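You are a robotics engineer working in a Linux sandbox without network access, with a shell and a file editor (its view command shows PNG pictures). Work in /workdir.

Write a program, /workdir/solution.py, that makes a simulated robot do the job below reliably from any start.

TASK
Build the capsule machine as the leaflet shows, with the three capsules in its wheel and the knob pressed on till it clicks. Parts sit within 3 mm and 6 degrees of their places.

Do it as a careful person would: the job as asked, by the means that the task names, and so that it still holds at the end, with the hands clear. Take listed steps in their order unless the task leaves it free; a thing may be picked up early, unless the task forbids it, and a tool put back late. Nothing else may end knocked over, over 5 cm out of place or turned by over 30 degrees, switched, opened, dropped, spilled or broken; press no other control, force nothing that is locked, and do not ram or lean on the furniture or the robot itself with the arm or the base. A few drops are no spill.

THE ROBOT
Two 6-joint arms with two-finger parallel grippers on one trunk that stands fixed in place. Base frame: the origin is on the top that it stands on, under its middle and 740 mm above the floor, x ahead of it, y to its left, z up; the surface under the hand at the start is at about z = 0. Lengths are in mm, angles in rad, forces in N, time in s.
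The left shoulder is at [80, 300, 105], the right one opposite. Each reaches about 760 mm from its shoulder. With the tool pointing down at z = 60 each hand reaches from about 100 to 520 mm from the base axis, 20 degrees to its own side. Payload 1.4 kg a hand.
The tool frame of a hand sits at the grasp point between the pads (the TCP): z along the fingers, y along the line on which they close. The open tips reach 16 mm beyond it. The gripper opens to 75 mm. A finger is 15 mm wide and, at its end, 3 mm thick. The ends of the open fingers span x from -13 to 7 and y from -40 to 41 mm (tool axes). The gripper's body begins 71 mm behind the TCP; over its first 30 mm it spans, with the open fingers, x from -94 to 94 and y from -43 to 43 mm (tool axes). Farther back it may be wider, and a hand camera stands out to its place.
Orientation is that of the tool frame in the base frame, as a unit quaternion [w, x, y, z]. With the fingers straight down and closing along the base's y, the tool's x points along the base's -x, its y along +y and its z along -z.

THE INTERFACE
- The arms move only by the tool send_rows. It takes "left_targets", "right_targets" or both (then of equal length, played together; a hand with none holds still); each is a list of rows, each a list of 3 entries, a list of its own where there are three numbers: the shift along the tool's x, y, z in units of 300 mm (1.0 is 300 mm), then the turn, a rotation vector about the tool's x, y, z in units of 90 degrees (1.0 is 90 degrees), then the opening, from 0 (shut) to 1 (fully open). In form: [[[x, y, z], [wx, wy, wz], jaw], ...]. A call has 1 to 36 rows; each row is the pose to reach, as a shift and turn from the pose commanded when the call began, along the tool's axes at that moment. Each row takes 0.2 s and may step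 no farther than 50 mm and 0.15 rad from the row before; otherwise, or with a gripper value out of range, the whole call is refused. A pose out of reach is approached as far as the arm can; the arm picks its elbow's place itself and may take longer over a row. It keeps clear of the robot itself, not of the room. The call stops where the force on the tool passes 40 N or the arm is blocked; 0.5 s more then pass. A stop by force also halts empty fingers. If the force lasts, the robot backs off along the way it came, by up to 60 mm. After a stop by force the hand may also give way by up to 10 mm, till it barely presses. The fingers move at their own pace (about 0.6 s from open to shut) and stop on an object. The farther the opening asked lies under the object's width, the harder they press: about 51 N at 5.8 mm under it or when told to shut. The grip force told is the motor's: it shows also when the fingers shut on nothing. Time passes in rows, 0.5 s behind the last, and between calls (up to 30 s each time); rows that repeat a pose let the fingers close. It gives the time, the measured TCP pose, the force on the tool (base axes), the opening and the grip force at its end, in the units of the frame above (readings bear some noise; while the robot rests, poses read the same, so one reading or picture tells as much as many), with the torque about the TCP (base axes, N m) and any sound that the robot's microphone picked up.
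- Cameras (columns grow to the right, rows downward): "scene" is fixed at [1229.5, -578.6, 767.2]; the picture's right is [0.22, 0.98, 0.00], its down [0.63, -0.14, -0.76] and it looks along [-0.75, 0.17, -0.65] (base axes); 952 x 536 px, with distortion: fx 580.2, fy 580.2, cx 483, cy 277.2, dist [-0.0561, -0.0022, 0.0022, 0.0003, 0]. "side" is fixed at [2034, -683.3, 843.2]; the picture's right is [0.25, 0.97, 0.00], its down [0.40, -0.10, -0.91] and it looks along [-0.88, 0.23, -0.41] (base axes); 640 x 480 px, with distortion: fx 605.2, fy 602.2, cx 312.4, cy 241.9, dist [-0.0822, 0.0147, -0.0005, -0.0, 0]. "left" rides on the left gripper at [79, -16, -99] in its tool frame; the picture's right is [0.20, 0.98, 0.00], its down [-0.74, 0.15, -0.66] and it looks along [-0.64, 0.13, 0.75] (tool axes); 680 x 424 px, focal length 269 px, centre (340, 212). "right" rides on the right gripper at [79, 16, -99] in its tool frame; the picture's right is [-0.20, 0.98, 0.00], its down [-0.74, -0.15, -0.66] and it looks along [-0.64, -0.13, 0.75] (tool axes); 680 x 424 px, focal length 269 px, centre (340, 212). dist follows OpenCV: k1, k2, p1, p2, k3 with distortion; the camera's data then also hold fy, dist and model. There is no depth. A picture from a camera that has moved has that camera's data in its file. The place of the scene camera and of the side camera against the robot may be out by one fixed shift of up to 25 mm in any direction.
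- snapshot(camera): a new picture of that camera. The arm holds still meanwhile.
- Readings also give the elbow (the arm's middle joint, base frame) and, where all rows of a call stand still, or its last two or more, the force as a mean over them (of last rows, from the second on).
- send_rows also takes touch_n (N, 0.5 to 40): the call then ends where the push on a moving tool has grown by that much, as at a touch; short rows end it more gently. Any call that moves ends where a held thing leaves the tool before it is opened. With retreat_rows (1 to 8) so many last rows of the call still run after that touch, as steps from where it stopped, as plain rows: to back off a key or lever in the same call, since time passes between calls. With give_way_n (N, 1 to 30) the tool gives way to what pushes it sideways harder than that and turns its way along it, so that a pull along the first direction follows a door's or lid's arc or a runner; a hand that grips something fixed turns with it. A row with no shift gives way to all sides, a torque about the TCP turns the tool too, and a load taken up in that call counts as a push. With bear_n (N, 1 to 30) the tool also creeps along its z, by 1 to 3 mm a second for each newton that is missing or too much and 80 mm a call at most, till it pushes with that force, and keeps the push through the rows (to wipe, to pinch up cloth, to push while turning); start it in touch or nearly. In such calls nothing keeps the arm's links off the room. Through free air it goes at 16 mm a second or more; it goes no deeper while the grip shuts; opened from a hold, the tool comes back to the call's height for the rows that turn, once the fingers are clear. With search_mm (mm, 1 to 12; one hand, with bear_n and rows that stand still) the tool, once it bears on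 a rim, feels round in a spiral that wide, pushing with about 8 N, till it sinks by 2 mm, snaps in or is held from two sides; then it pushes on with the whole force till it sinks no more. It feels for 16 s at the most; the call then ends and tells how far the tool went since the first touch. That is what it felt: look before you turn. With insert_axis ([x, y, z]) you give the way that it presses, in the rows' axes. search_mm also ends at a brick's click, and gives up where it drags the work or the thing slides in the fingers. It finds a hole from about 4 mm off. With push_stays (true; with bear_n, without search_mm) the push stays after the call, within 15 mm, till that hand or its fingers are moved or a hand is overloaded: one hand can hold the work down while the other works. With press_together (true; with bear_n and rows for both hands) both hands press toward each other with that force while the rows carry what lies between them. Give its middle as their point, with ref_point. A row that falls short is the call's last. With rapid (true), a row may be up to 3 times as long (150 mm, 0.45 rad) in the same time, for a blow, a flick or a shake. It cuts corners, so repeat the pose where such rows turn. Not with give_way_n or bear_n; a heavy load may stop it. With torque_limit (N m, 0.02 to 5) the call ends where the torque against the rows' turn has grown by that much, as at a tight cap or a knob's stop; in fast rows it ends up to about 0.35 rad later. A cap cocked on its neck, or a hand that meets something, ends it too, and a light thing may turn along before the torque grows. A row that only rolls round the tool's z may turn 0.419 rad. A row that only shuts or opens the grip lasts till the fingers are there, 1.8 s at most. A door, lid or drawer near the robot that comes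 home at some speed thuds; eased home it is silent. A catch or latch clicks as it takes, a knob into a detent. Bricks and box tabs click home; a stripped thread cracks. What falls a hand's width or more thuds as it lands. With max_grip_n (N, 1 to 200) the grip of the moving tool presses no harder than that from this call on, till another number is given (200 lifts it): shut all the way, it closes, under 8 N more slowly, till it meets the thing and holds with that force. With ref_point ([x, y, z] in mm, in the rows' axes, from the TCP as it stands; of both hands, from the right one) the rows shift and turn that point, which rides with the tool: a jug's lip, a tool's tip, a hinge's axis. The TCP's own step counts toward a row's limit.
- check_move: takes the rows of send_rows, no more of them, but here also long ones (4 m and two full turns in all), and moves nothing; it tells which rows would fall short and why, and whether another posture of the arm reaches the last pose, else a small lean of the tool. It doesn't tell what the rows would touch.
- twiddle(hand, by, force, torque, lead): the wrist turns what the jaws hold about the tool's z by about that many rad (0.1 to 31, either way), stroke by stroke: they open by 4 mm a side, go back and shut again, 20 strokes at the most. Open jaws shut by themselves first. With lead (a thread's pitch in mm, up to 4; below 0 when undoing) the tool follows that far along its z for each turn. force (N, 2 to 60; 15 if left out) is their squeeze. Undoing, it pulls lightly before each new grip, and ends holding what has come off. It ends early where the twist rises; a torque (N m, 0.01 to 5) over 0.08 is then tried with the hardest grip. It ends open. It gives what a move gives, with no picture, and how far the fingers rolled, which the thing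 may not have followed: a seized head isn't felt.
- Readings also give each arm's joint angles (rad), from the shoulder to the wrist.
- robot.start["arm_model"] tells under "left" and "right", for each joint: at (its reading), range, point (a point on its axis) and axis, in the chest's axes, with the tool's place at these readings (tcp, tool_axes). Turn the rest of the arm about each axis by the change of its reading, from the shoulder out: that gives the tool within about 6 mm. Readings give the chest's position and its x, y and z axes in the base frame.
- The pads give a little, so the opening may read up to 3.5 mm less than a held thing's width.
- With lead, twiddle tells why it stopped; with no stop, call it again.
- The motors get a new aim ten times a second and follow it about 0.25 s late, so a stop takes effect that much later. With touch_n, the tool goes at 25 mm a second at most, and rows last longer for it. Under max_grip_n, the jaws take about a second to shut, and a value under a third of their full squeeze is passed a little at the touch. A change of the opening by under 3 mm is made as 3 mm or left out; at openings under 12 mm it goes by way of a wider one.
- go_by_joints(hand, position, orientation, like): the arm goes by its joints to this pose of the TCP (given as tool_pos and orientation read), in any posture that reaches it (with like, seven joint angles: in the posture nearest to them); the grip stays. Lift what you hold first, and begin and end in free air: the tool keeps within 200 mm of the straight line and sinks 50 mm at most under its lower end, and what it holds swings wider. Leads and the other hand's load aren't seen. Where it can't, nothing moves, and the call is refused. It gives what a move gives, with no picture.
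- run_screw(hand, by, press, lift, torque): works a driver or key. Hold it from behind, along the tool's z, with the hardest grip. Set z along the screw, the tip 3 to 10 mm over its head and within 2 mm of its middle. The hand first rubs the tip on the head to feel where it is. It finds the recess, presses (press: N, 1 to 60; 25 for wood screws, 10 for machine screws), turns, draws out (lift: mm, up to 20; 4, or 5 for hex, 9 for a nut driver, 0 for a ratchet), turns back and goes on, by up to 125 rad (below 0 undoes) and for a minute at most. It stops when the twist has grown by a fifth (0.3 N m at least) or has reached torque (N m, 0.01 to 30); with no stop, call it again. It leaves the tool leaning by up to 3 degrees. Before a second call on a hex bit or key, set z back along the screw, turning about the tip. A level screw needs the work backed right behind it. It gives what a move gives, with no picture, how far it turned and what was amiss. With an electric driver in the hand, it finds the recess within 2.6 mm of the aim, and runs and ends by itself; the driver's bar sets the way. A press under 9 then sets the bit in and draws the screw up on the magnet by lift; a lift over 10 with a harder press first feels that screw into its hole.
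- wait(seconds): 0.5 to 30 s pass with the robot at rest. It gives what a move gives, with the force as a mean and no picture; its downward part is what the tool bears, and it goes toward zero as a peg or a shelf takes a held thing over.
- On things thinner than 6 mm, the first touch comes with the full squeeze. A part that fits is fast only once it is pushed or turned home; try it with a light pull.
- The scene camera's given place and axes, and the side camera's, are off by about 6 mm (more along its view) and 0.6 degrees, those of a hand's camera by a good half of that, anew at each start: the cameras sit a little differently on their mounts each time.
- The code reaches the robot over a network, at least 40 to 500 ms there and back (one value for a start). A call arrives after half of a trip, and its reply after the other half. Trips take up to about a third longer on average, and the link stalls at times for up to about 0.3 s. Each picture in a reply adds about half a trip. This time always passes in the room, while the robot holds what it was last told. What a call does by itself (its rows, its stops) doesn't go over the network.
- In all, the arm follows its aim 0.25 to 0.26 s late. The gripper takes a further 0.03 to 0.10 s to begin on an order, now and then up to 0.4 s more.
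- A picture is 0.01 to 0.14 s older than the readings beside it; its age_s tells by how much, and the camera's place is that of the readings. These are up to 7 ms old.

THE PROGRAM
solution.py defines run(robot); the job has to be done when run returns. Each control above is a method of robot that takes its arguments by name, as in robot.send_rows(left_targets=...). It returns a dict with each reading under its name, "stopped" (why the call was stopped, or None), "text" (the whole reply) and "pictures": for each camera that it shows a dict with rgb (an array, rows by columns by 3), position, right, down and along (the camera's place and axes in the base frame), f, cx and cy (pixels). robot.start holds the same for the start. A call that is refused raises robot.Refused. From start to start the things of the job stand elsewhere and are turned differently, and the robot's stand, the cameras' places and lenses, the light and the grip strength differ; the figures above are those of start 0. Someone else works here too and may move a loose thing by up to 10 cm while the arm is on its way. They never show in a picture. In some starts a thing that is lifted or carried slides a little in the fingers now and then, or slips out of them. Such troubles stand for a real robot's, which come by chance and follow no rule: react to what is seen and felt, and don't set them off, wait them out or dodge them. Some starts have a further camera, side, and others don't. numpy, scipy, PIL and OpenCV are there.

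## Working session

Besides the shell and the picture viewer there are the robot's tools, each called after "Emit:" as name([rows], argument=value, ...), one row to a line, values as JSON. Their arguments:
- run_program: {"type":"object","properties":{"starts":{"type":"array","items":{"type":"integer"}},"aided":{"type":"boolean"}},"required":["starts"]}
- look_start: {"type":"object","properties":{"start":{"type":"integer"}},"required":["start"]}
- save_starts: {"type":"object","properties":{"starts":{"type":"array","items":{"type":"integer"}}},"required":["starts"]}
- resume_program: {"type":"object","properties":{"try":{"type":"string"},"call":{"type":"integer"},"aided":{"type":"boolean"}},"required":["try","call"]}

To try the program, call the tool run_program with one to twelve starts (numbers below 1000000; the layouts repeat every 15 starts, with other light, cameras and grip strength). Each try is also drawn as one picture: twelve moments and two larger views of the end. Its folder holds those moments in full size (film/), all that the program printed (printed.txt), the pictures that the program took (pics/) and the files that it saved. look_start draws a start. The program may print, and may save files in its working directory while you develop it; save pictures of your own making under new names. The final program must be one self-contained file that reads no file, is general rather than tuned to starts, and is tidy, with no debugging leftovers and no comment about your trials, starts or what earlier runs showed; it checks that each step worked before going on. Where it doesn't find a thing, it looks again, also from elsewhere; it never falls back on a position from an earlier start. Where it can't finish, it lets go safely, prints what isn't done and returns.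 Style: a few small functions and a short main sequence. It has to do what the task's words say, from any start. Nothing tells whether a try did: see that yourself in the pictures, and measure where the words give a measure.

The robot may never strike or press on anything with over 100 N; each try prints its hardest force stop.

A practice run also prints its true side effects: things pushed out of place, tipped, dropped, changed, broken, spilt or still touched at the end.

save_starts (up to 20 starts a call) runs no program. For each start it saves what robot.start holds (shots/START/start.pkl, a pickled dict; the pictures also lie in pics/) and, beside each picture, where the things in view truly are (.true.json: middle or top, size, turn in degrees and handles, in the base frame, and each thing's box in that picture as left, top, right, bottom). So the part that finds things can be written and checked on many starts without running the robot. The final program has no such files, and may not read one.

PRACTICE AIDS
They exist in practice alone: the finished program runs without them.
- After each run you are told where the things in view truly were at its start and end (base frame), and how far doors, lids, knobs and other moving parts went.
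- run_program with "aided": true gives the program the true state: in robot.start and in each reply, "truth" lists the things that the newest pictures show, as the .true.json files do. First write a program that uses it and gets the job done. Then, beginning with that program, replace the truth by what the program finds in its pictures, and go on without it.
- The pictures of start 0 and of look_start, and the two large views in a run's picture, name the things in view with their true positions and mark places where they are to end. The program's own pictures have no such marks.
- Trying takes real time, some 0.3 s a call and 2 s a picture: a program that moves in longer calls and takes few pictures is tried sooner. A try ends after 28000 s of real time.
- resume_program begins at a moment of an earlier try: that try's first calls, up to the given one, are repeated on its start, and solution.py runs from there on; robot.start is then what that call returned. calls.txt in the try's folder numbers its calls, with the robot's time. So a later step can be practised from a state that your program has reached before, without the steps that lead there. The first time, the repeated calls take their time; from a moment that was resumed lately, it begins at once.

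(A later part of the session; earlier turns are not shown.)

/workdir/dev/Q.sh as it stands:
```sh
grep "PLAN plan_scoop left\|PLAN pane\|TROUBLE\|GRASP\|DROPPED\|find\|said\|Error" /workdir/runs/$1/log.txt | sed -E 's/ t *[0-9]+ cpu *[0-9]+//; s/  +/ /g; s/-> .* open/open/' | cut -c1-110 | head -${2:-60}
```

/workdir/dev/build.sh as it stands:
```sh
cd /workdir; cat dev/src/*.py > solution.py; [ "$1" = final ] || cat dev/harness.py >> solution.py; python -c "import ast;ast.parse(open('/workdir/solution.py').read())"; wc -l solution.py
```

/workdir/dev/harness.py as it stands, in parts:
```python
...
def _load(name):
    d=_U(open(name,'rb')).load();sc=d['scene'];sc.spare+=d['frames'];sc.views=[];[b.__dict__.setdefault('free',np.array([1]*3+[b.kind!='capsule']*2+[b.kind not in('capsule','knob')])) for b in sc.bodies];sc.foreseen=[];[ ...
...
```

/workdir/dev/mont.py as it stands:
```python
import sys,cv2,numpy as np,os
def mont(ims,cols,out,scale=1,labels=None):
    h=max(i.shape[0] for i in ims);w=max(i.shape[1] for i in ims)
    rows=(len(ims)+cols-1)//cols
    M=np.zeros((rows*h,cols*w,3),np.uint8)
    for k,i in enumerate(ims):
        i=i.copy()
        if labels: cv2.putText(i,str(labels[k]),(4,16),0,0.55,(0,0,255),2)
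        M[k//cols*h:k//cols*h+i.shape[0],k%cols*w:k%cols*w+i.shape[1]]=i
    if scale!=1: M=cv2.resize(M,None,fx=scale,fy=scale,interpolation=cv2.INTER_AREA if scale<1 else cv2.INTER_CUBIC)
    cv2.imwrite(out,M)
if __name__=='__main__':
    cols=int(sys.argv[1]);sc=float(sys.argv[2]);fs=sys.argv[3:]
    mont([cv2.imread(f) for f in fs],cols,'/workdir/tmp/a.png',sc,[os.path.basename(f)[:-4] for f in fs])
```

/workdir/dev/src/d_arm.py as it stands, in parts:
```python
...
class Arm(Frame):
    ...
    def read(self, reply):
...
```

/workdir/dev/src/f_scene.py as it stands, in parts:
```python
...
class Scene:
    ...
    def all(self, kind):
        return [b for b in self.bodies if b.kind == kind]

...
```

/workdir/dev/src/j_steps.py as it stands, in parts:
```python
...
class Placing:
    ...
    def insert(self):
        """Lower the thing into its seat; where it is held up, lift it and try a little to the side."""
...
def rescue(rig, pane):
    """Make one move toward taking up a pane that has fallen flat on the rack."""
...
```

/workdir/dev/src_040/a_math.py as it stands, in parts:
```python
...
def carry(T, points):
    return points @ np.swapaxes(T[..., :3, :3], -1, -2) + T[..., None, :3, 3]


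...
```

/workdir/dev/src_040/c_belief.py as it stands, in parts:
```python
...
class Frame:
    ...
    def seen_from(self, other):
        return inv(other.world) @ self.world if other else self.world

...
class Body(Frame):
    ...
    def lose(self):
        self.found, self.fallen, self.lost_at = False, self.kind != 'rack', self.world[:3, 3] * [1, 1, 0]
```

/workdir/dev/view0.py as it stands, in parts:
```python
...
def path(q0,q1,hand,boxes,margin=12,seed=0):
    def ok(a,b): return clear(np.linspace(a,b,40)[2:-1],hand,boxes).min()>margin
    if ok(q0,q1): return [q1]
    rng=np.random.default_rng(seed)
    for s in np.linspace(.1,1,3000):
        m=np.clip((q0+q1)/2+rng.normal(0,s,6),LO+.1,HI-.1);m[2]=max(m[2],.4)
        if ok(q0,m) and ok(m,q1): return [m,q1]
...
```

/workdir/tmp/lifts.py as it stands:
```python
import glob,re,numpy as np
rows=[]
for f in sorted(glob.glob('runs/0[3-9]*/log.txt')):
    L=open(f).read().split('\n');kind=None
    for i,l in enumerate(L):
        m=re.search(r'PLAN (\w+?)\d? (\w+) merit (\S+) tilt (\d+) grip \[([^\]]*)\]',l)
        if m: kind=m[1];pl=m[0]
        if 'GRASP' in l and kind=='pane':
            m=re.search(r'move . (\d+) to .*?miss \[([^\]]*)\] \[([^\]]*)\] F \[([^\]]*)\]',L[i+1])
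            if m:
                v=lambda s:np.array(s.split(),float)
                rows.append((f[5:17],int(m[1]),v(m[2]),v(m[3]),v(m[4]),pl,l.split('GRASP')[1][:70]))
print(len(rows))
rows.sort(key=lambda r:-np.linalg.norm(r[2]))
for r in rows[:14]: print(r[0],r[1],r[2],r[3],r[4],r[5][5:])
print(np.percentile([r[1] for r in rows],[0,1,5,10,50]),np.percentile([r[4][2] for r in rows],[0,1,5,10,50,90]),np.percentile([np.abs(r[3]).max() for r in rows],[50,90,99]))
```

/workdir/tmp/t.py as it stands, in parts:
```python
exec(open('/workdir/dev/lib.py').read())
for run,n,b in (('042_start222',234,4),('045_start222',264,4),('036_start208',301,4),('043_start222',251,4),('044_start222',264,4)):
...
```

```bash
cd /workdir && for r in 059_start224 060_start226; do echo $r; bash dev/Q.sh $r 28; done;  python tmp/lifts.py | head -5
```

```text
059_start224
[226 c726] PLAN pane3 right merit 40 tilt 24 grip [20. 0. 54.] to housing -68.0 0.0 80.0 -0.0 -0.0 -90.0
[230 c746] GRASP off -0.1 -0.9 0.3 0.3 0.1 0.0 open 3.2 51.6
[241 c782] PLAN pane1 right merit 43 tilt 16 grip [ 0. 0. 54.] to housing 0.0 -68.0 80.0 0.0 0.0 0.0
[245 c804] GRASP off -0.6 0.6 0.2 -0.3 -0.0 0.2 open 3.2 51.0
[246 c808] DROPPED 2.1 -25.1 55.2 -0.7 -0.3 0.5
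[249 c818] PLAN pane1 right merit 43 tilt 16 grip [ 0. 0. 54.] to housing 0.0 -68.0 80.0 0.0 0.0 0.0
[253 c833] GRASP off 0.1 -1.3 0.6 0.2 0.1 -0.0 open 3.2 51.7
[266 c870] PLAN pane0 right merit 44 tilt 24 grip [-20. 0. 54.] to housing 0.0 68.0 80.0 0.0 0.0 0.0
[270 c885] GRASP off -0.2 -0.3 -0.3 -0.2 -0.1 0.1 open 3.2 50.9
[281 c922] PLAN pane2 right merit 45 tilt 32 grip [20. 0. 66.] to housing 68.0 0.0 80.0 -0.0 -0.0 -90.0
[285 c937] GRASP off -0.4 -0.2 0.7 0.0 -0.3 0.0 open 3.2 51.0
060_start226
[250 c821] PLAN pane3 right merit 29 tilt 16 grip [-20. 0. 66.] to housing 0.0 -68.0 80.0 0.0 0.0 180.0
[254 c839] GRASP off 0.7 -1.3 0.1 0.2 0.2 -0.0 open 3.1 57.3
[271 c893] PLAN pane1 right merit 47 tilt 32 grip [ 0. 0. 66.] to housing 0.0 68.0 80.0 0.0 0.0 180.0
[275 c913] GRASP off -0.8 -0.4 -0.5 -0.1 -0.2 0.1 open 3.2 56.8
[294 c978] PLAN pane0 right merit 49 tilt 40 grip [ 0. 0. 66.] to housing 68.0 0.0 80.0 -0.0 -0.0 -90.0
[298 c996] GRASP off 0.5 -0.5 -0.0 0.0 -0.1 -0.4 open 3.2 57.0
[299 c1001] DROPPED -3.1 -82.7 73.4 1.2 -4.3 5.3
[304 c1021] PLAN pane2 right merit 49 tilt 32 grip [-20. 0. 66.] to housing -68.0 0.0 80.0 -0.0 -0.0 -90.0
[308 c1036] GRASP off 0.3 -0.8 -0.3 0.4 -0.1 -0.5 open 3.2 56.9
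[321 c1075] find pane0 False 
[322 c1080] find pane0 True 268.5 -105.8 19.5 87.8 -25.0 -39.3
[322 c1080] PLAN plan_scoop left merit 26 tilt 55 from [ -5. -50. 20.] to [ 0. -74. 24.]
[327 c1103] find pane0 False 
[328 c1108] find pane0 True 250.7 -94.6 25.1 31.4 100.4 107.6
[328 c1108] PLAN plan_scoop left merit 35 tilt 40 from [ 12. -131. 29.] to False
[332 c1133] GRASP off -0.0 -0.0 0.0 0.0 0.0 0.0 open 0.0 43.9
[332 c1135] TROUBLE the left hand has lost its load
[335 c1145] find pane0 True 312.7 -18.0 0.1 86.7 -27.8 -29.3
[335 c1145] PLAN plan_scoop left merit 25 tilt 55 from [ 10. -132. 0.] to [ -0. -74. 24.]
[340 c1164] find pane0 False 
[341 c1169] find pane0 True 264.3 -85.7 1.6 35.7 105.9 106.5
[341 c1169] PLAN plan_scoop left merit 25 tilt 55 from [ 9. -133. 2.] to [ -0. -74. 24.]
[346 c1193] find pane0 True 313.2 -23.8 2.7 86.7 -28.7 -29.8
[346 c1193] PLAN plan_scoop left merit 25 tilt 55 from [ 8. -145. 3.] to [ -0. -74. 24.]
[351 c1208] find pane0 True 304.7 -35.0 1.3 86.3 -29.2 -30.7
[351 c1208] PLAN plan_scoop left merit 25 tilt 55 from [ 9. -135. 2.] to [ 29. -74. 24.]
[356 c1223] find pane0 False 
[357 c1229] find pane0 True 242.8 -110.8 2.5 36.4 106.4 104.6
152
047_start222 18 [ 9.5  6.1 -6.5] [-0.2  0.3  0.6 -3.4 -0.  -0.7] [-0. -0. -6.] pane3 right merit 41 tilt 40 grip [-31.  -0.  88.]
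054_start213 45 [ 3.6  3.1 -7. ] [-0.1  0.4  1.1 -2.1 -0.  -0.2] [-2. -2. -8.] pane1 right merit 35 tilt 24 grip [34.  0. 90.]
040_start219 45 [-0.4  2.3 -5. ] [ 0.1  0.1  0.8 -0.5  0.2 -0.1] [-0.  0. -3.] pane2 left merit 33 tilt 64 grip [-20.   0.  66.]
034_start188 45 [ 0.5 -4.3 -2.2] [-0.3 -0.4  0.9 -0.  -0.   0.1] [-0.  1. -2.] pane1 right merit 37 tilt 0 grip [-20.   0.  66.]
```

```bash
cd /workdir; grep "move r.* 3[4-9]\.\]\|move r.* 4[012]\.\]\|move l.* 3[4-9]\.\]\|move l.* 4[012]\.\]" runs/060_start226/log.txt runs/056_start223/log.txt runs/053_start222/log.txt | sed -E 's/ t *[0-9]+ cpu *[0-9]+//; s/  +/ /g; s/.*runs.(...)[^:]*:/\1/' | cut -c1-130 | awk '$1!~/^060/ || NR<4'; python dev/show.py 060_start226 3 0.6 303 307 322 324o 328 331o
```

```text
060[324 c1092] move r 6 to [ 241. -137. 41.] miss [0.4 2.7 1.8] [ 0.2 -0.2 -0.3 -0.2 -0.2 0.3] F [-0. 0. 2.] open 26.1
060[324 c1093] move r 3 to [ 241. -137. 41.] miss [-0.4 1.9 1.2] [ 0.3 -0.1 -0.2 0. -0.1 0.2] F [-0. -0. -0.] open 26.1
060[324 c1094] move r 2 to [ 241. -137. 41.] miss [-1.7 -1.3 -1.3] [ 0.1 -0.1 0.4 0. -0. -0. ] F [-1. 0. 1.] open 26.1
056[286 c1005] move r 6 to [251. -93. 38.] miss [-0.8 -0.1 1.1] [ 0.1 0.2 -0.5 0.8 0.1 -0.1] F [1. 1. 8.] open 26.0
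056[286 c1007] move r 96 to [188. -20. 40.] miss [ 8.5 -7.1 -0.8] [-0.8 0.1 -0.3 0.7 2.3 -0.1] F [ 0. -4. 3.] open 26.0
053[300 c992] move r 7 to [ 138. -231. 38.] miss [-0.2 -0.2 3.6] [ 0.2 -0.4 -0.7 1. 0.1 -0.1] F [-0. -1. 11.] open 25.9
053[300 c995] move r 209 to [ 300. -100. 39.] miss [-19.3 -14.8 2. ] [-0.2 0.2 0.5 5.2 -0.4 -0.6] F [-4. -5. 4.] open 25.9
053[305 c1008] move r 6 to [ 248. -142. 40.] miss [-0. -1.2 0.9] [-0.1 -0.1 -0.1 0.3 0.2 0.1] F [-0. 1. 6.] open 25.9
053[305 c1009] move r 75 to [260. -69. 39.] miss [ -6.7 -17.8 2.1] [-0.6 0. -0.1 4.2 1.5 -1.4] F [-1. -5. 4.] open 25.9
```

View /workdir/tmp/a.png

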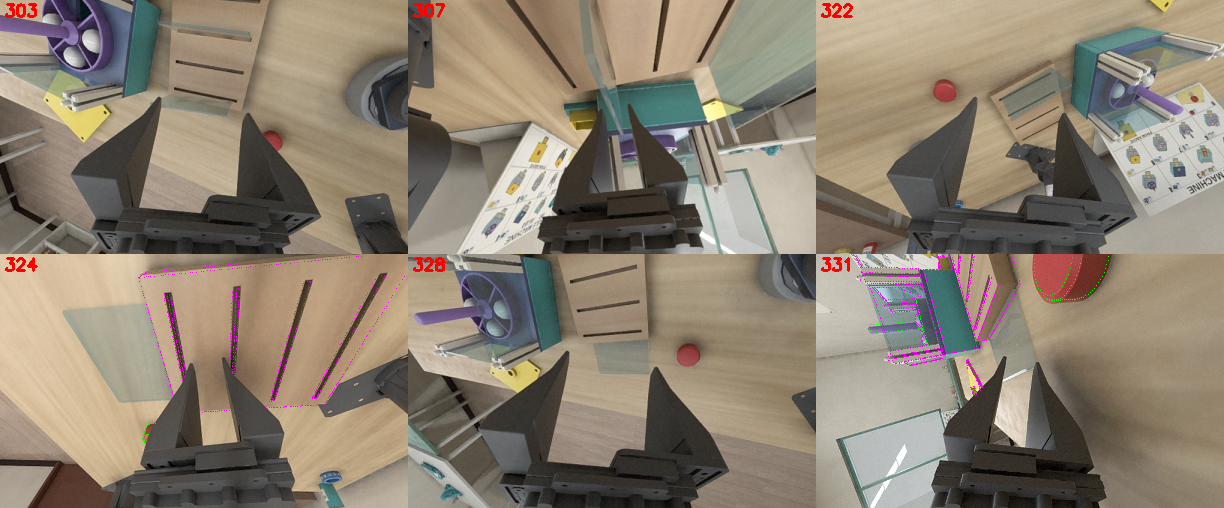

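```bash
cd /workdir && rm -rf runs/059*/pics runs/059*/v*.pkl runs/060*/pics runs/04[1-6]*/pics runs/04[1-5]*/v*.pkl; python - <<'E'
import sys;sys.path.insert(0,'dev');from ed import sub
sub('j',"""    pane.lose()
    if not np.isfinite(plan.merit):
""","""    on_rack = (np.abs(carry(pane.seen_from(scene.rack), 41.5 * Z) - 24 * Z) < [80, 97, 12]).all()
    pane.fetches += 1
    pane.lose()
    if not (on_rack and np.isfinite(plan.merit) and pane.fetches < 9):
""")
E
: > dev/hooks.py; bash dev/build.sh; cat dev/lib.py | head -30; cat > tmp/t_rescue.py <<'E'
exec(open('/workdir/dev/lib.py').read())
for f in ('runs/060_start226/v323.pkl','runs/060_start226/v336.pkl','runs/060_start226/v329.pkl'):
    sc=_load(f)['scene'];pane=[p for p in sc.all('pane') if not p.seat][0]
    class R:
        scene=sc
        def park(s,a): raise KeyError('would move')
    try: rescue(R(),pane)
    except (KeyError,Trouble) as e: print(f,repr(e))
E
python tmp/t_rescue.py; ps aux --sort=-%cpu | head -4 | cut -c1-150; df -h /workdir | tail -1
```

```text
2325 solution.py
import glob,os,pickle,json,sys,time
os.environ.setdefault('OPENBLAS_NUM_THREADS','1')
for _f in sorted(glob.glob('/workdir/dev/src/*.py')): exec(compile(open(_f).read(),_f,'exec'))
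sys.path.insert(0,'/workdir/dev')
from mont import mont
np.set_printoptions(precision=2,suppress=True,linewidth=170)
NAME={'machine housing':'housing','capsule ramp':'ramp','catch cup':'cup','deck plate':'deck','dosing wheel':'wheel','prize capsule':'capsule','grooved post':'post','window pane':'pane'}
def truthparts(tr):
    P=[]
    for t in tr:
        n=NAME.get(t['name'],t['name']);T=about(Z,t['yaw']*DEG,[*t['centre'][:2],t['foot_top_z'][0]])
        if n=='housing': T=T@pose((0,30,0))
        P.append([n,T])
    return P
def overlay(rgb,view,scene,sc=2,only=None):
    im=cv2.resize((255*(rgb[...,::-1]/255.)**.8).astype(np.uint8),None,fx=sc,fy=sc,interpolation=cv2.INTER_CUBIC)
    for i,b in enumerate(scene):
        if only is not None and i not in only: continue
        try: p,_,_=view.outline([b],scene[:i]+scene[i+1:],1500)
        except ValueError: continue
        for x,y in (view.project(p)+.5)*sc-.5: cv2.circle(im,(int(round(x)),int(round(y))),1 if sc>=2 else 0,(255,0,255) if b[0].colour not in('purple','red') else (0,255,0),-1)
    return im
def load(s):
    st=pickle.load(open(f'/workdir/shots/{s}/start.pkl','rb'))
    tr=truthparts(json.load(open(f'/workdir/shots/{s}/pics/000_scene.true.json'))['things'])
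    return st,tr
def errs(sc,tr):
    B=[b for b in sc.known() if b.kind in('housing','deck','wheel')]
    A=np.array([b.world[:2,3] for b in B]);Tt=np.array([[T for n,T in tr if n==b.kind][0][:2,3] for b in B])
    a,b=A-A.mean(0),Tt-Tt.mean(0);ang=np.arctan2((a[:,0]*b[:,1]-a[:,1]*b[:,0]).sum(),(a*b).sum())
runs/060_start226/v323.pkl KeyError('would move')
runs/060_start226/v336.pkl Trouble('the fallen pane cannot be taken up')
runs/060_start226/v329.pkl Trouble('the fallen pane cannot be taken up')
USER       PID %CPU %MEM    VSZ   RSS TTY      STAT START   TIME COMMAND
root         1  0.6  0.3  65496 13296 ?        S<Ll Jan03   4:17 /process_api --firecracker-init --addr 0.0.0.0:2024 --max-ws-buffer-size 32768 --bloc
root       406  0.3  0.0      0     0 ?        I    Jan03   2:44 [kdamond.0]
/dev/vda        252G  3.5G   78G   5% /
```

```bash
cd /workdir && bash dev/build.sh final && cp solution.py dev/solution_061.py && awk 'length>125' solution.py | wc -l && python - <<'E'
import ast,re,collections
s=open('/workdir/solution.py').read();t=ast.parse(s)
names=[n.name for n in ast.walk(t) if isinstance(n,(ast.FunctionDef,ast.ClassDef))]+[x.id for n in t.body if isinstance(n,ast.Assign) for x in ast.walk(n.targets[0]) if isinstance(x,ast.Name)]
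print('unused',[n for n in names if len(re.findall(r'\b'+n+r'\b',s))<2 and not n.startswith('__')])
print(re.findall(r'.*(?:open\(|pickle|truth|/workdir).*',s))
E
head -24 solution.py; diff dev/solution_039.py solution.py | grep -c '^[<>]'; cat tmp/check.py
```

```text
2200 solution.py
0
unused ['run']
[]
"""Builds the capsule machine of the leaflet.

Every part has a shape model that is fitted to the edges in the pictures. One Kalman filter joins
these fits and learns the errors of the arms and cameras. The right arm does the work and the left
one holds its camera beside it. Lengths are in mm, angles in rad, forces in N.
"""
import contextlib
import functools
import itertools
import re
from collections import namedtuple

import cv2
import numpy as np
from numpy.linalg import inv, norm
from scipy.spatial import ConvexHull
from scipy.optimize import linear_sum_assignment
from scipy.spatial.distance import cdist
from scipy.spatial.transform import Rotation

cv2.setNumThreads(1)
RANDOM = np.random.default_rng(0)
X, Y, Z = np.eye(3)
DEG = np.pi / 180
120
import numpy as np
# housing, ramp, cup, deck, wheel, 3 capsules, then post, pane alternating (x y z yaw)
D={210:"387 -268 54 128;399 -259 30 129;448 -221 20 128;364 -286 86 128;364 -287 139 -51;344 -318 95 0;333 -267 95 0;385 -312 95 0;375 -191 127 128;418 -245 122 128;353 -382 127 -52;311 -329 122 128;269 -276 127 39;322 -232 122 -142;460 -298 127 128;406 -339 122 -142",
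211:"354 -309 54 -48;344 -319 30 -48;297 -360 20 -48;377 -290 86 -48;377 -291 139 -139;400 -316 95 0;401 -267 95 0;351 -266 95 0;281 -284 127 131;422 -340 122 -139;382 -193 127 42;428 -245 122 132;371 -385 127 43;331 -239 122 -138;473 -295 127 132;326 -335 122 132",
212:"386 -255 54 133;397 -246 30 133;443 -203 20 133;364 -275 86 133;364 -276 139 43;336 -256 96 0;339 -298 95 0;386 -299 95 0;368 -179 127 133;415 -230 122 133;461 -280 127 133;411 -325 122 -138;268 -272 127 133;319 -225 122 -138;360 -372 127 46;314 -322 122 133",
214:"404 -261 54 136;414 -251 30 136;457 -206 20 136;383 -283 86 136;383 -283 139 -44;353 -262 96 0;361 -307 95 0;407 -306 95 0;386 -379 127 50;432 -330 122 -134;480 -281 127 -42;430 -234 122 136;287 -285 127 46;335 -236 122 -134;381 -187 127 140;336 -332 122 136",
215:"410 -244 54 129;421 -235 30 129;470 -196 20 129;387 -264 86 129;387 -264 139 130;407 -290 95 0;368 -292 94 0;358 -245 95 0;377 -359 127 -54;429 -317 122 -141;397 -168 127 127;343 -211 122 -141;291 -254 127 129;334 -306 122 130;483 -273 127 129;440 -221 122 -51",
216:"408 -230 54 140;418 -220 30 139;458 -172 20 140;389 -253 86 140;389 -253 139 -40;414 -274 95 0;369 -222 95 0;367 -280 95 0;381 -157 127 140;433 -201 122 139;293 -261 127 49;440 -298 122 -131;396 -349 127 -37;345 -305 122 139;484 -245 127 52;337 -209 122 -130",
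217:"383 -247 54 141;391 -236 30 141;432 -188 20 141;363 -270 86 141;364 -271 139 -40;335 -290 95 0;337 -249 95 0;383 -303 95 0;268 -279 127 49;417 -313 122 -130;355 -174 127 51;312 -227 122 -130;460 -261 127 51;407 -217 122 140;373 -366 127 51;321 -323 122 -39",
218:"304 -184 54 130;315 -175 30 130;363 -135 20 130;281 -204 86 130;281 -204 139 129;255 -176 95 0;302 -228 95 0;255 -226 95 0;377 -212 127 130;333 -160 122 130;185 -194 127 130;229 -247 122 -50;290 -107 127 130;238 -150 122 39;272 -299 127 130;325 -255 122 39",
219:"308 -291 54 133;318 -281 30 134;364 -239 20 134;286 -312 86 133;287 -312 139 134;259 -336 95 0;270 -278 94 0;308 -336 95 0;284 -408 127 -47;239 -262 122 44;190 -309 127 45;336 -266 122 133;382 -315 127 133;237 -359 122 -47;289 -216 127 43;333 -361 122 44",
220:"380 -266 54 136;390 -255 30 135;434 -212 20 136;359 -287 86 136;359 -288 139 -136;335 -312 95 0;385 -305 95 0;334 -263 95 0;360 -383 127 46;407 -335 122 45;455 -287 127 -44;407 -239 122 -45;263 -288 127 45;310 -241 122 45;358 -191 127 137;312 -336 122 -44"}
W=lambda a,p:abs((a+p/2)%p-p/2)
for s,t in D.items():
    A=np.array([[float(v) for v in r.split()] for r in t.split(';')]);a=np.radians(A[0,3])
    R=np.array([[np.cos(a),-np.sin(a)],[np.sin(a),np.cos(a)]]);L=(A[:,:2]-A[0,:2])@R-[0,30];y=A[:,3]-A[0,3]
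    def e(idx,places,p):
        d=np.linalg.norm(L[idx][:,None]-np.array(places),axis=2);assert len(set(d.argmin(1)))==len(idx)
        return '%.1fmm/%d°'%(d.min(1).max(),W(y[idx],p).max() if p else 0)
    print(s,'ramp',e([1],[(0,-44.7)],360),'cup',e([2],[(0,-107)],360),'deck',e([3],[(0,0)],360),'wheel',e([4],[(0,0)],90),
      'posts',e([8,10,12,14],[(68,68),(68,-68),(-68,68),(-68,-68)],90),'panes',e([9,11,13,15],[(68,0),(0,-68),(-68,0),(0,68)],90),
      'capsules',L[5:8].round().astype(int).tolist())
```

Emit:
run_program(starts=[240,242,245,247,249,250,251,252,253,254])

```text
start 240: the simulator could not run this start; take another

start 242: the program ran to its end; ended at 2842 s after 1707 calls; force stops 0; side effects: none; picture: runs/061_start242/film.png
truly, at the start (base frame, mm): machine housing middle [386.0, -255.0, 54.0], turned 133.0 degrees; capsule ramp middle [307.0, -19.0, 20.0], turned 142.0 degrees; catch cup middle [273.0, 64.0, 14.0], turned -92.0 degrees; deck plate middle [492.0, -480.0, 14.0], turned 49.0 degrees; dosing wheel middle [685.0, -668.0, 59.0], turned 43.0 degrees; prize capsule middle [700.0, -503.0, 15.0], turned 178.0 degrees; prize capsule middle [764.0, -571.0, 15.0], turned -140.0 degrees; prize capsule middle [764.0, -398.0, 15.0], turned -149.0 degrees; grooved post middle [203.0, 6.0, 47.0], turned 119.0 degrees; window pane middle [279.0, -95.0, 52.0], turned 135.0 degrees; grooved post middle [74.0, -118.0, 47.0], turned 147.0 degrees; window pane middle [244.0, -131.0, 52.0], turned 135.0 degrees; grooved post middle [151.0, -27.0, 47.0], turned 127.0 degrees; window pane middle [209.0, -166.0, 52.0], turned 135.0 degrees; grooved post middle [33.0, -181.0, 47.0], turned 124.0 degrees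; window pane middle [173.0, -202.0, 52.0], turned 135.0 degrees
truly, at the end (base frame, mm): machine housing middle [386.0, -255.0, 54.0], turned 133.0 degrees; capsule ramp middle [397.0, -246.0, 30.0], turned 133.0 degrees; catch cup middle [443.0, -203.0, 20.0], turned 132.0 degrees; deck plate middle [365.0, -276.0, 86.0], turned 133.0 degrees; dosing wheel middle [365.0, -276.0, 139.0], turned 43.0 degrees; prize capsule middle [347.0, -303.0, 96.0], turned -76.0 degrees; prize capsule middle [386.0, -299.0, 95.0], turned -165.0 degrees; prize capsule middle [349.0, -246.0, 95.0], turned 154.0 degrees; grooved post middle [369.0, -179.0, 127.0], turned 133.0 degrees; window pane middle [415.0, -230.0, 122.0], turned 133.0 degrees; grooved post middle [461.0, -279.0, 127.0], turned 133.0 degrees; window pane middle [411.0, -325.0, 122.0], turned -137.0 degrees; grooved post middle [268.0, -271.0, 127.0], turned 133.0 degrees; window pane middle [319.0, -225.0, 122.0], turned -138.0 degrees; grooved post middle [361.0, -371.0, 127.0], turned 43.0 degrees; window pane middle [314.0, -321.0, 122.0], turned 133.0 degrees
Trying again: the right hand has lost its load
Trying again: the right arm is held up
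Trying again: the knob is not where it was
Trying again: the right hand has lost its load
Trying again: the knob is not where it was
Trying again: the knob does not go in
Trying again: the knob does not go in
Stopped: the knob does not go in
Not in place: knob

start 245: the program ran to its end; ended at 1838 s after 1251 calls; force stops 0; side effects: none; picture: runs/061_start245/film.png
truly, at the start (base frame, mm): machine housing middle [410.0, -244.0, 54.0], turned 129.0 degrees; capsule ramp middle [188.0, 103.0, 20.0], turned -45.0 degrees; catch cup middle [318.0, 1.0, 14.0], turned 124.0 degrees; deck plate middle [517.0, -451.0, 14.0], turned 147.0 degrees; dosing wheel middle [701.0, -627.0, 59.0], turned 106.0 degrees; prize capsule middle [690.0, -461.0, 15.0], turned 32.0 degrees; prize capsule middle [754.0, -491.0, 15.0], turned -168.0 degrees; prize capsule middle [549.0, -613.0, 15.0], turned -13.0 degrees; grooved post middle [149.0, -33.0, 47.0], turned 96.0 degrees; window pane middle [237.0, -106.0, 52.0], turned 137.0 degrees; grooved post middle [124.0, 11.0, 47.0], turned 167.0 degrees; window pane middle [203.0, -142.0, 52.0], turned 137.0 degrees; grooved post middle [51.0, -117.0, 47.0], turned 119.0 degrees; window pane middle [169.0, -179.0, 52.0], turned 137.0 degrees; grooved post middle [79.0, -81.0, 47.0], turned 136.0 degrees; window pane middle [134.0, -215.0, 52.0], turned 137.0 degrees
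truly, at the end (base frame, mm): machine housing middle [410.0, -244.0, 54.0], turned 129.0 degrees; capsule ramp middle [421.0, -236.0, 30.0], turned 129.0 degrees; catch cup middle [470.0, -196.0, 20.0], turned 129.0 degrees; deck plate middle [387.0, -264.0, 86.0], turned 129.0 degrees; dosing wheel middle [387.0, -264.0, 139.0], turned 130.0 degrees; prize capsule middle [360.0, -285.0, 95.0], turned 65.0 degrees; prize capsule middle [415.0, -283.0, 96.0], turned -154.0 degrees; prize capsule middle [369.0, -233.0, 95.0], turned -14.0 degrees; grooved post middle [377.0, -359.0, 127.0], turned -49.0 degrees; window pane middle [429.0, -315.0, 122.0], turned -141.0 degrees; grooved post middle [397.0, -167.0, 127.0], turned 129.0 degrees; window pane middle [344.0, -211.0, 122.0], turned -141.0 degrees; grooved post middle [291.0, -254.0, 127.0], turned 129.0 degrees; window pane middle [334.0, -307.0, 122.0], turned 129.0 degrees; grooved post middle [482.0, -273.0, 127.0], turned 129.0 degrees; window pane middle [440.0, -220.0, 122.0], turned -51.0 degrees
Trying again: the right hand has lost its load
The capsule machine is built.

start 247: the program ran to its end; ended at 1812 s after 1259 calls; force stops 0; side effects: none; picture: runs/061_start247/film.png
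truly, at the start (base frame, mm): machine housing middle [383.0, -247.0, 54.0], turned 141.0 degrees; capsule ramp middle [446.0, -63.0, 20.0], turned -118.0 degrees; catch cup middle [524.0, -126.0, 14.0], turned -110.0 degrees; deck plate middle [472.0, -432.0, 14.0], turned 134.0 degrees; dosing wheel middle [623.0, -526.0, 59.0], turned -54.0 degrees; prize capsule middle [688.0, -625.0, 15.0], turned -54.0 degrees; prize capsule middle [717.0, -428.0, 15.0], turned 116.0 degrees; prize capsule middle [772.0, -519.0, 15.0], turned 11.0 degrees; grooved post middle [233.0, 51.0, 47.0], turned 147.0 degrees; window pane middle [249.0, -101.0, 52.0], turned 139.0 degrees; grooved post middle [167.0, -3.0, 47.0], turned 108.0 degrees; window pane middle [216.0, -139.0, 52.0], turned 139.0 degrees; grooved post middle [74.0, -128.0, 47.0], turned 139.0 degrees; window pane middle [184.0, -176.0, 52.0], turned 139.0 degrees; grooved post middle [18.0, -174.0, 47.0], turned 176.0 degrees; window pane middle [151.0, -214.0, 52.0], turned 139.0 degrees
truly, at the end (base frame, mm): machine housing middle [383.0, -247.0, 54.0], turned 141.0 degrees; capsule ramp middle [392.0, -236.0, 30.0], turned 140.0 degrees; catch cup middle [432.0, -188.0, 20.0], turned 140.0 degrees; deck plate middle [364.0, -270.0, 86.0], turned 141.0 degrees; dosing wheel middle [365.0, -271.0, 139.0], turned -40.0 degrees; prize capsule middle [343.0, -295.0, 95.0], turned 30.0 degrees; prize capsule middle [337.0, -250.0, 95.0], turned 102.0 degrees; prize capsule middle [390.0, -293.0, 95.0], turned 28.0 degrees; grooved post middle [268.0, -279.0, 127.0], turned 50.0 degrees; window pane middle [416.0, -314.0, 122.0], turned -130.0 degrees; grooved post middle [354.0, -174.0, 127.0], turned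 49.0 degrees; window pane middle [407.0, -218.0, 122.0], turned 140.0 degrees; grooved post middle [460.0, -261.0, 127.0], turned 51.0 degrees; window pane middle [311.0, -227.0, 122.0], turned -129.0 degrees; grooved post middle [373.0, -366.0, 127.0], turned 51.0 degrees; window pane middle [321.0, -323.0, 122.0], turned 140.0 degrees
The capsule machine is built.

start 249: the program ran to its end; ended at 1997 s after 1250 calls; force stops 0; side effects: none; picture: runs/061_start249/film.png
truly, at the start (base frame, mm): machine housing middle [308.0, -291.0, 54.0], turned 133.0 degrees; capsule ramp middle [329.0, 29.0, 20.0], turned 14.0 degrees; catch cup middle [455.0, -191.0, 14.0], turned -124.0 degrees; deck plate middle [456.0, -400.0, 14.0], turned 137.0 degrees; dosing wheel middle [666.0, -578.0, 59.0], turned 111.0 degrees; prize capsule middle [650.0, -411.0, 15.0], turned 9.0 degrees; prize capsule middle [727.0, -478.0, 15.0], turned -17.0 degrees; prize capsule middle [758.0, -414.0, 15.0], turned -176.0 degrees; grooved post middle [130.0, -20.0, 47.0], turned 104.0 degrees; window pane middle [263.0, -73.0, 52.0], turned 130.0 degrees; grooved post middle [170.0, 80.0, 47.0], turned 129.0 degrees; window pane middle [224.0, -105.0, 52.0], turned 130.0 degrees; grooved post middle [17.0, -81.0, 47.0], turned 162.0 degrees; window pane middle [186.0, -137.0, 52.0], turned 130.0 degrees; grooved post middle [99.0, 34.0, 47.0], turned 136.0 degrees; window pane middle [148.0, -169.0, 52.0], turned 130.0 degrees
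truly, at the end (base frame, mm): machine housing middle [308.0, -292.0, 54.0], turned 133.0 degrees; capsule ramp middle [318.0, -281.0, 30.0], turned 133.0 degrees; catch cup middle [364.0, -239.0, 20.0], turned 133.0 degrees; deck plate middle [285.0, -312.0, 86.0], turned 133.0 degrees; dosing wheel middle [286.0, -313.0, 139.0], turned -137.0 degrees; prize capsule middle [260.0, -337.0, 95.0], turned 53.0 degrees; prize capsule middle [261.0, -290.0, 95.0], turned -68.0 degrees; prize capsule middle [309.0, -337.0, 95.0], turned 179.0 degrees; grooved post middle [283.0, -408.0, 127.0], turned -46.0 degrees; window pane middle [240.0, -263.0, 122.0], turned 43.0 degrees; grooved post middle [190.0, -309.0, 127.0], turned 42.0 degrees; window pane middle [336.0, -266.0, 122.0], turned 133.0 degrees; grooved post middle [382.0, -315.0, 127.0], turned 43.0 degrees; window pane middle [237.0, -360.0, 122.0], turned -47.0 degrees; grooved post middle [289.0, -216.0, 127.0], turned 46.0 degrees; window pane middle [333.0, -361.0, 122.0], turned 44.0 degrees
Trying again: no clear way for the right arm
The capsule machine is built.

start 250: the program ran to its end; ended at 1755 s after 1188 calls; force stops 0; side effects: none; picture: runs/061_start250/film.png
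truly, at the start (base frame, mm): machine housing middle [380.0, -266.0, 54.0], turned 136.0 degrees; capsule ramp middle [227.0, 90.0, 20.0], turned 6.0 degrees; catch cup middle [467.0, -111.0, 14.0], turned -34.0 degrees; deck plate middle [444.0, -470.0, 14.0], turned 126.0 degrees; dosing wheel middle [614.0, -581.0, 59.0], turned -132.0 degrees; prize capsule middle [545.0, -192.0, 15.0], turned -142.0 degrees; prize capsule middle [759.0, -545.0, 15.0], turned -54.0 degrees; prize capsule middle [715.0, -504.0, 15.0], turned -163.0 degrees; grooved post middle [170.0, 4.0, 47.0], turned 121.0 degrees; window pane middle [282.0, -55.0, 52.0], turned 136.0 degrees; grooved post middle [87.0, 10.0, 47.0], turned 160.0 degrees; window pane middle [247.0, -91.0, 52.0], turned 136.0 degrees; grooved post middle [51.0, -98.0, 47.0], turned 127.0 degrees; window pane middle [212.0, -127.0, 52.0], turned 136.0 degrees; grooved post middle [77.0, -147.0, 47.0], turned 147.0 degrees; window pane middle [177.0, -163.0, 52.0], turned 136.0 degrees
truly, at the end (base frame, mm): machine housing middle [380.0, -266.0, 54.0], turned 136.0 degrees; capsule ramp middle [390.0, -255.0, 30.0], turned 136.0 degrees; catch cup middle [433.0, -211.0, 20.0], turned 136.0 degrees; deck plate middle [359.0, -287.0, 86.0], turned 136.0 degrees; dosing wheel middle [360.0, -287.0, 139.0], turned -134.0 degrees; prize capsule middle [336.0, -312.0, 95.0], turned -101.0 degrees; prize capsule middle [389.0, -304.0, 95.0], turned -58.0 degrees; prize capsule middle [334.0, -268.0, 95.0], turned -171.0 degrees; grooved post middle [455.0, -286.0, 127.0], turned 46.0 degrees; window pane middle [407.0, -239.0, 122.0], turned 136.0 degrees; grooved post middle [358.0, -191.0, 127.0], turned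 44.0 degrees; window pane middle [408.0, -334.0, 122.0], turned -134.0 degrees; grooved post middle [263.0, -288.0, 127.0], turned 45.0 degrees; window pane middle [311.0, -239.0, 122.0], turned -134.0 degrees; grooved post middle [360.0, -383.0, 127.0], turned 46.0 degrees; window pane middle [312.0, -336.0, 122.0], turned -44.0 degrees
Trying again: the wheel does not sit in its place
Trying again: the right hand has lost its load
The capsule machine is built.

start 251: the program ran to its end; ended at 1387 s after 784 calls; force stops 0; side effects: none; picture: runs/061_start251/film.png
truly, at the start (base frame, mm): machine housing middle [439.0, -226.0, 54.0], turned -44.0 degrees; capsule ramp middle [279.0, -384.0, 20.0], turned 3.0 degrees; catch cup middle [265.0, 90.0, 14.0], turned -14.0 degrees; deck plate middle [506.0, -433.0, 14.0], turned 141.0 degrees; dosing wheel middle [729.0, -448.0, 59.0], turned 39.0 degrees; prize capsule middle [816.0, -386.0, 15.0], turned 8.0 degrees; prize capsule middle [617.0, -561.0, 15.0], turned 172.0 degrees; prize capsule middle [529.0, -591.0, 15.0], turned -89.0 degrees; grooved post middle [147.0, -46.0, 47.0], turned 125.0 degrees; window pane middle [294.0, -70.0, 52.0], turned 144.0 degrees; grooved post middle [194.0, 109.0, 47.0], turned 140.0 degrees; window pane middle [265.0, -111.0, 52.0], turned 144.0 degrees; grooved post middle [33.0, -183.0, 47.0], turned 120.0 degrees; window pane middle [235.0, -151.0, 52.0], turned 144.0 degrees; grooved post middle [137.0, 13.0, 47.0], turned 172.0 degrees; window pane middle [206.0, -192.0, 52.0], turned 144.0 degrees
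truly, at the end (base frame, mm): machine housing middle [439.0, -226.0, 54.0], turned -44.0 degrees; capsule ramp middle [429.0, -237.0, 30.0], turned -44.0 degrees; catch cup middle [386.0, -282.0, 20.0], turned -43.0 degrees; deck plate middle [459.0, -204.0, 86.0], turned -44.0 degrees; dosing wheel middle [459.0, -204.0, 139.0], turned 49.0 degrees; prize capsule middle [488.0, -225.0, 95.0], turned -11.0 degrees; prize capsule middle [484.0, -181.0, 95.0], turned -113.0 degrees; prize capsule middle [437.0, -180.0, 95.0], turned -85.0 degrees; grooved post middle [457.0, -108.0, 127.0], turned 136.0 degrees; window pane middle [294.0, -70.0, 52.0], turned 144.0 degrees; grooved post middle [462.0, -301.0, 127.0], turned 46.0 degrees; window pane middle [265.0, -111.0, 52.0], turned 144.0 degrees; grooved post middle [33.0, -183.0, 47.0], turned 120.0 degrees; window pane middle [235.0, -151.0, 52.0], turned 144.0 degrees; grooved post middle [363.0, -207.0, 127.0], turned 136.0 degrees; window pane middle [206.0, -192.0, 52.0], turned 144.0 degrees
Trying again: no grip brings the post to its place
Trying again: no grip brings the post to its place
Trying again: no grip brings the post to its place
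Trying again: no grip brings the post to its place
Trying again: no grip brings the post to its place
Stopped: no grip brings the post to its place
Not in place: lid, knob, post, pane, pane, pane, pane

start 252: the program ran to its end; ended at 1656 s after 1092 calls; force stops 0; side effects: none; picture: runs/061_start252/film.png
truly, at the start (base frame, mm): machine housing middle [323.0, -308.0, 54.0], turned 129.0 degrees; capsule ramp middle [220.0, 100.0, 20.0], turned -164.0 degrees; catch cup middle [398.0, -154.0, 14.0], turned 37.0 degrees; deck plate middle [417.0, -496.0, 14.0], turned 130.0 degrees; dosing wheel middle [546.0, -610.0, 59.0], turned 43.0 degrees; prize capsule middle [656.0, -478.0, 15.0], turned -143.0 degrees; prize capsule middle [713.0, -536.0, 15.0], turned -133.0 degrees; prize capsule middle [684.0, -616.0, 15.0], turned -137.0 degrees; grooved post middle [293.0, -37.0, 47.0], turned 150.0 degrees; window pane middle [260.0, -95.0, 52.0], turned 135.0 degrees; grooved post middle [152.0, -33.0, 47.0], turned 151.0 degrees; window pane middle [225.0, -130.0, 52.0], turned 135.0 degrees; grooved post middle [55.0, -127.0, 47.0], turned 106.0 degrees; window pane middle [189.0, -165.0, 52.0], turned 135.0 degrees; grooved post middle [2.0, -102.0, 47.0], turned 104.0 degrees; window pane middle [153.0, -200.0, 52.0], turned 135.0 degrees
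truly, at the end (base frame, mm): machine housing middle [323.0, -308.0, 54.0], turned 129.0 degrees; capsule ramp middle [334.0, -300.0, 30.0], turned 129.0 degrees; catch cup middle [383.0, -260.0, 20.0], turned 128.0 degrees; deck plate middle [299.0, -327.0, 86.0], turned 129.0 degrees; dosing wheel middle [299.0, -328.0, 139.0], turned 39.0 degrees; prize capsule middle [273.0, -349.0, 95.0], turned -100.0 degrees; prize capsule middle [276.0, -301.0, 95.0], turned -130.0 degrees; prize capsule middle [321.0, -355.0, 95.0], turned -45.0 degrees; grooved post middle [310.0, -231.0, 127.0], turned 129.0 degrees; window pane middle [247.0, -370.0, 122.0], turned -51.0 degrees; grooved post middle [204.0, -317.0, 127.0], turned 38.0 degrees; window pane middle [257.0, -274.0, 122.0], turned -141.0 degrees; grooved post middle [289.0, -423.0, 127.0], turned 39.0 degrees; window pane middle [342.0, -380.0, 122.0], turned 39.0 degrees; grooved post middle [395.0, -337.0, 127.0], turned -51.0 degrees; window pane middle [352.0, -285.0, 122.0], turned -51.0 degrees
The capsule machine is built.

start 253: the program ran to its end; ended at 1721 s after 1197 calls; force stops 0; side effects: none; picture: runs/061_start253/film.png
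truly, at the start (base frame, mm): machine housing middle [419.0, -234.0, 54.0], turned 125.0 degrees; capsule ramp middle [202.0, -410.0, 20.0], turned -134.0 degrees; catch cup middle [315.0, 8.0, 14.0], turned 139.0 degrees; deck plate middle [485.0, -446.0, 14.0], turned 133.0 degrees; dosing wheel middle [564.0, -587.0, 59.0], turned 47.0 degrees; prize capsule middle [779.0, -565.0, 15.0], turned 96.0 degrees; prize capsule middle [673.0, -470.0, 15.0], turned 158.0 degrees; prize capsule middle [811.0, -473.0, 15.0], turned 124.0 degrees; grooved post middle [166.0, -4.0, 47.0], turned 126.0 degrees; window pane middle [257.0, -81.0, 52.0], turned 137.0 degrees; grooved post middle [230.0, 60.0, 47.0], turned 104.0 degrees; window pane middle [223.0, -118.0, 52.0], turned 137.0 degrees; grooved post middle [59.0, -81.0, 47.0], turned 143.0 degrees; window pane middle [188.0, -154.0, 52.0], turned 137.0 degrees; grooved post middle [87.0, 21.0, 47.0], turned 165.0 degrees; window pane middle [154.0, -190.0, 52.0], turned 137.0 degrees
truly, at the end (base frame, mm): machine housing middle [419.0, -234.0, 54.0], turned 125.0 degrees; capsule ramp middle [431.0, -226.0, 30.0], turned 125.0 degrees; catch cup middle [482.0, -189.0, 20.0], turned 125.0 degrees; deck plate middle [394.0, -250.0, 86.0], turned 125.0 degrees; dosing wheel middle [395.0, -251.0, 139.0], turned 126.0 degrees; prize capsule middle [419.0, -278.0, 96.0], turned -141.0 degrees; prize capsule middle [366.0, -270.0, 94.0], turned -141.0 degrees; prize capsule middle [364.0, -228.0, 95.0], turned 122.0 degrees; grooved post middle [378.0, -346.0, 127.0], turned 125.0 degrees; window pane middle [434.0, -307.0, 122.0], turned -145.0 degrees; grooved post middle [489.0, -268.0, 127.0], turned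 129.0 degrees; window pane middle [356.0, -195.0, 122.0], turned -146.0 degrees; grooved post middle [299.0, -234.0, 127.0], turned 127.0 degrees; window pane middle [450.0, -212.0, 122.0], turned 124.0 degrees; grooved post middle [411.0, -156.0, 127.0], turned 35.0 degrees; window pane middle [338.0, -290.0, 122.0], turned 125.0 degrees
Trying again: the cup has moved
Trying again: the cup has moved
Trying again: the cup is not where it was
The capsule machine is built.

start 254: the program ran to its end; ended at 1464 s after 1081 calls; force stops 0; side effects: none; picture: runs/061_start254/film.png
truly, at the start (base frame, mm): machine housing middle [375.0, -269.0, 54.0], turned 146.0 degrees; capsule ramp middle [446.0, -74.0, 20.0], turned 106.0 degrees; catch cup middle [317.0, 84.0, 14.0], turned 144.0 degrees; deck plate middle [489.0, -456.0, 14.0], turned 136.0 degrees; dosing wheel middle [644.0, -656.0, 59.0], turned 168.0 degrees; prize capsule middle [522.0, -604.0, 15.0], turned 159.0 degrees; prize capsule middle [594.0, -536.0, 15.0], turned -166.0 degrees; prize capsule middle [729.0, -578.0, 15.0], turned -93.0 degrees; grooved post middle [203.0, 12.0, 47.0], turned 140.0 degrees; window pane middle [290.0, -81.0, 52.0], turned 127.0 degrees; grooved post middle [162.0, -7.0, 47.0], turned 142.0 degrees; window pane middle [250.0, -111.0, 52.0], turned 127.0 degrees; grooved post middle [60.0, -170.0, 47.0], turned 130.0 degrees; window pane middle [210.0, -141.0, 52.0], turned 127.0 degrees; grooved post middle [65.0, -103.0, 47.0], turned 157.0 degrees; window pane middle [170.0, -171.0, 52.0], turned 127.0 degrees
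truly, at the end (base frame, mm): machine housing middle [375.0, -269.0, 54.0], turned 146.0 degrees; capsule ramp middle [383.0, -257.0, 30.0], turned 146.0 degrees; catch cup middle [418.0, -205.0, 20.0], turned 146.0 degrees; deck plate middle [358.0, -294.0, 86.0], turned 146.0 degrees; dosing wheel middle [359.0, -294.0, 139.0], turned -124.0 degrees; prize capsule middle [331.0, -279.0, 95.0], turned 175.0 degrees; prize capsule middle [341.0, -327.0, 95.0], turned -55.0 degrees; prize capsule middle [383.0, -320.0, 95.0], turned -132.0 degrees; grooved post middle [453.0, -275.0, 127.0], turned 58.0 degrees; window pane middle [303.0, -256.0, 122.0], turned -124.0 degrees; grooved post middle [265.0, -313.0, 127.0], turned 56.0 degrees; window pane middle [397.0, -238.0, 122.0], turned 146.0 degrees; grooved post middle [378.0, -388.0, 127.0], turned 56.0 degrees; window pane middle [416.0, -332.0, 122.0], turned 56.0 degrees; grooved post middle [340.0, -199.0, 127.0], turned 146.0 degrees; window pane middle [322.0, -351.0, 122.0], turned -34.0 degrees
The capsule machine is built.
```

```bash
cd /workdir; cat dev/pm.py; grep -n go_by runs/061_start242/calls.txt | tr '\n' ' '; ls runs/061_start242/pics | grep png | awk 'NR>300' | tr '\n' ' ' | sed 's/.png//g; s/right/r/g; s/left/l/g; s/scene/s/g' | cut -c1-1800; echo; grep "PLAN post" runs/040_start221/log.txt | cut -c1-140; sed -n '/^def plan_next/,/^def handiness/p' dev/src/g_plan.py; cat dev/src/h_design.py
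```

```text
import cv2,glob,sys,numpy as np
run,cols,sc=sys.argv[1],int(sys.argv[2]),float(sys.argv[3]);I=[]
for n in sys.argv[4:]:
    f=glob.glob('/workdir/runs/%s/pics/%03d_*.png'%(run,int(n)))[0];im=cv2.resize(cv2.imread(f),(int(680*sc),int(424*sc)),interpolation=cv2.INTER_AREA);cv2.putText(im,n,(4,18),0,.6,(0,0,255),2);I.append(im)
I+=[I[0]*0]*(-len(I)%cols)
cv2.imwrite('/workdir/tmp/a.png',np.vstack([np.hstack(I[i:i+cols]) for i in range(0,len(I),cols)]))
1:1 0.9 s go_by_joints 2:2 2.1 s go_by_joints 90:90 190.0 s go_by_joints 932:932 1607.1 s go_by_joints 1236:1236 2155.9 s go_by_joints 256_r 262_r 265_s 268_s 269_r 270_l 275_r 276_l 282_r 283_l 293_r 294_l 299_r 300_s 307_r 311_r 313_r 317_r 323_r 326_s 329_s 330_r 331_l 334_r 335_l 345_r 346_l 351_r 352_s 359_r 364_r 367_r 371_r 378_r 379_s 381_s 382_r 383_s 388_r 389_s 393_r 394_s 402_r 403_s 407_s 410_s 411_s 412_r 413_s 416_r 417_s 425_r 426_s 430_s 432_s 433_s 434_r 435_s 439_r 440_s 449_r 450_s 454_s 456_r 457_s 463_r 464_s 467_r 468_s 474_r 475_s 483_r 484_s 489_r 490_s 494_r 496_r 502_r 508_r 516_r 520_s 523_s 524_r 525_l 527_r 528_l 537_r 538_l 543_r 544_s 551_r 557_r 559_r 562_r 566_r 570_s 573_s 574_r 575_l 578_r 579_l 582_r 583_l 588_r 589_l 590_s 597_r 602_r 604_r 610_r 615_r 619_s 622_s 623_r 624_l 630_r 631_l 635_r 636_l 641_r 642_s 650_r 652_r 654_r 659_r 666_r 670_s 673_s 674_r 675_l 677_r 678_l 682_r 683_l 688_r 689_s 695_r 697_r 699_r 701_r 705_r 708_s 711_s 712_r 713_l 716_r 717_l 727_r 728_l 733_r 734_s 741_r 744_r 748_r 753_r 757_r 761_s 764_s 765_r 766_l 772_r 773_l 776_r 777_l 788_r 789_l 794_r 795_s 802_r 804_r 806_r 808_r 812_r 815_s 819_s 820_r 821_l 827_r 828_l 840_r 841_l 846_r 847_s 855_r 857_r 859_r 861_r 865_r 868_r 870_r 875_r 883_r 889_r 890_s 894_r 898_r 900_r 903_r 907_r 910_s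 913_s 914_r 915_l 918_r 919_l 930_r 931_l 936_r 937_s 944_r 946_r 948_r 950_r 954_r 957_s 960_s 961_r 962_l 965_r 966_l 977_s 979_s 983_s 984_r 985_l 987_r 988_l 992_r 993_l 995_r 996_l 

[152 c502 t 675 cpu 53] PLAN post1 right merit 51 tilt 32 grip [-5.  0. 65.] to housing 68.0 -68.0 80.0 0.0 0.0 0.0
[169 c565 t 756 cpu 56] PLAN post2 right merit 42 tilt 56 grip [-7.  0. 75.] to housing 68.0 68.0 80.0 0.0 0.0 0.0
[186 c616 t 825 cpu 59] PLAN post0 right merit 53 tilt 24 grip [-0. -4. 65.] to housing -68.0 -68.0 80.0 0.0 0.0 0.0
[201 c669 t 892 cpu 64] PLAN post3 left merit 36 tilt 64 grip [ 7.  4. 61.] to table 398.8 -78.5 0.0 0.0 0.0 90.0
[212 c732 t 964 cpu 67] PLAN post3 left merit 46 tilt 48 grip [ 7. -0. 63.] to housing -68.0 68.0 80.0 0.0 0.0 180.0
def plan_next(scene, bodies, seats):
    """The next move toward filling the seats; a loose thing that hems a part in is put aside first."""
    plan = plan_move(scene, bodies, seats)
    body, loose = plan.body, [b for b in scene.known() if b.kind in PINCHES and b.parent is None and b not in bodies]
    loose.sort(key=lambda other: norm(other.seen_from(body)[:3, 3]))
    for other in loose[:3] if plan.merit < 8 and not plan.arm.held else []:
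        other.found = False
        relief = plan_move(scene, bodies, seats).merit - max(plan.merit, 0)
        other.found = True
        for arm in scene.arms.values() if relief > 8 else []:
            with contextlib.suppress(Trouble):
                return plan_aside(scene, arm, other, body)
    if not np.isfinite(plan.merit):
        body.found = body.parent is not None
        raise Trouble(f'no grip brings the {body.kind} to its place')
    return plan


def handiness(scene, body):


# ---------------------------------------------------------------- the machine

def leaflet_steps(housing):
    """The seats of the parts, step by step."""
    def seat(kind, x, y, z, entry, yaw=0, **ways):
        return Seat(kind, housing, about(Z, yaw * DEG, (x, y, z)), entry, **ways)

    sides = [(0, -PEG, 0), (PEG, 0, 90), (0, PEG, 0), (-PEG, 0, 90)]
    return [[seat('cup', 0, -107, TRAY_TOP, 7, detour=-12)],
            [seat('ramp', 0, -44.7, FLOOR_TOP, 14, detour=13)],
            [seat('deck', 0, 0, WALL_TOP, PEG_TOP - WALL_TOP)],
            [seat('wheel', 0, 0, DECK_TOP, 20)],
            [seat('capsule', x * POCKET, y * POCKET, DECK_TOP, 21, home=7, drops=(20, 30, 40))
             for x, y in ((0, 1), (-1, 0), (1, 0))],
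            [seat('post', a * PEG, b * PEG, DECK_TOP, PEG_TOP - DECK_TOP) for a, b in CORNERS],
            [seat('pane', x, y, DECK_TOP, 84, yaw, home=12, drops=(0, 14, 28), leans=(0, 9, -9, 16, -16))
             for x, y, yaw in sides],
            [seat('lid', 0, 0, POST_TOP, 34)],
            [seat('knob', 0, 0, POST_TOP + 20, 19)]]


def empty_seats(scene):
    """The empty seats of the first step that is not done."""
    filled = [id(body.seat) for body in scene.bodies]
    return next(filter(None, ([seat for seat in step if id(seat) not in filled] for step in scene.steps)), [])
```

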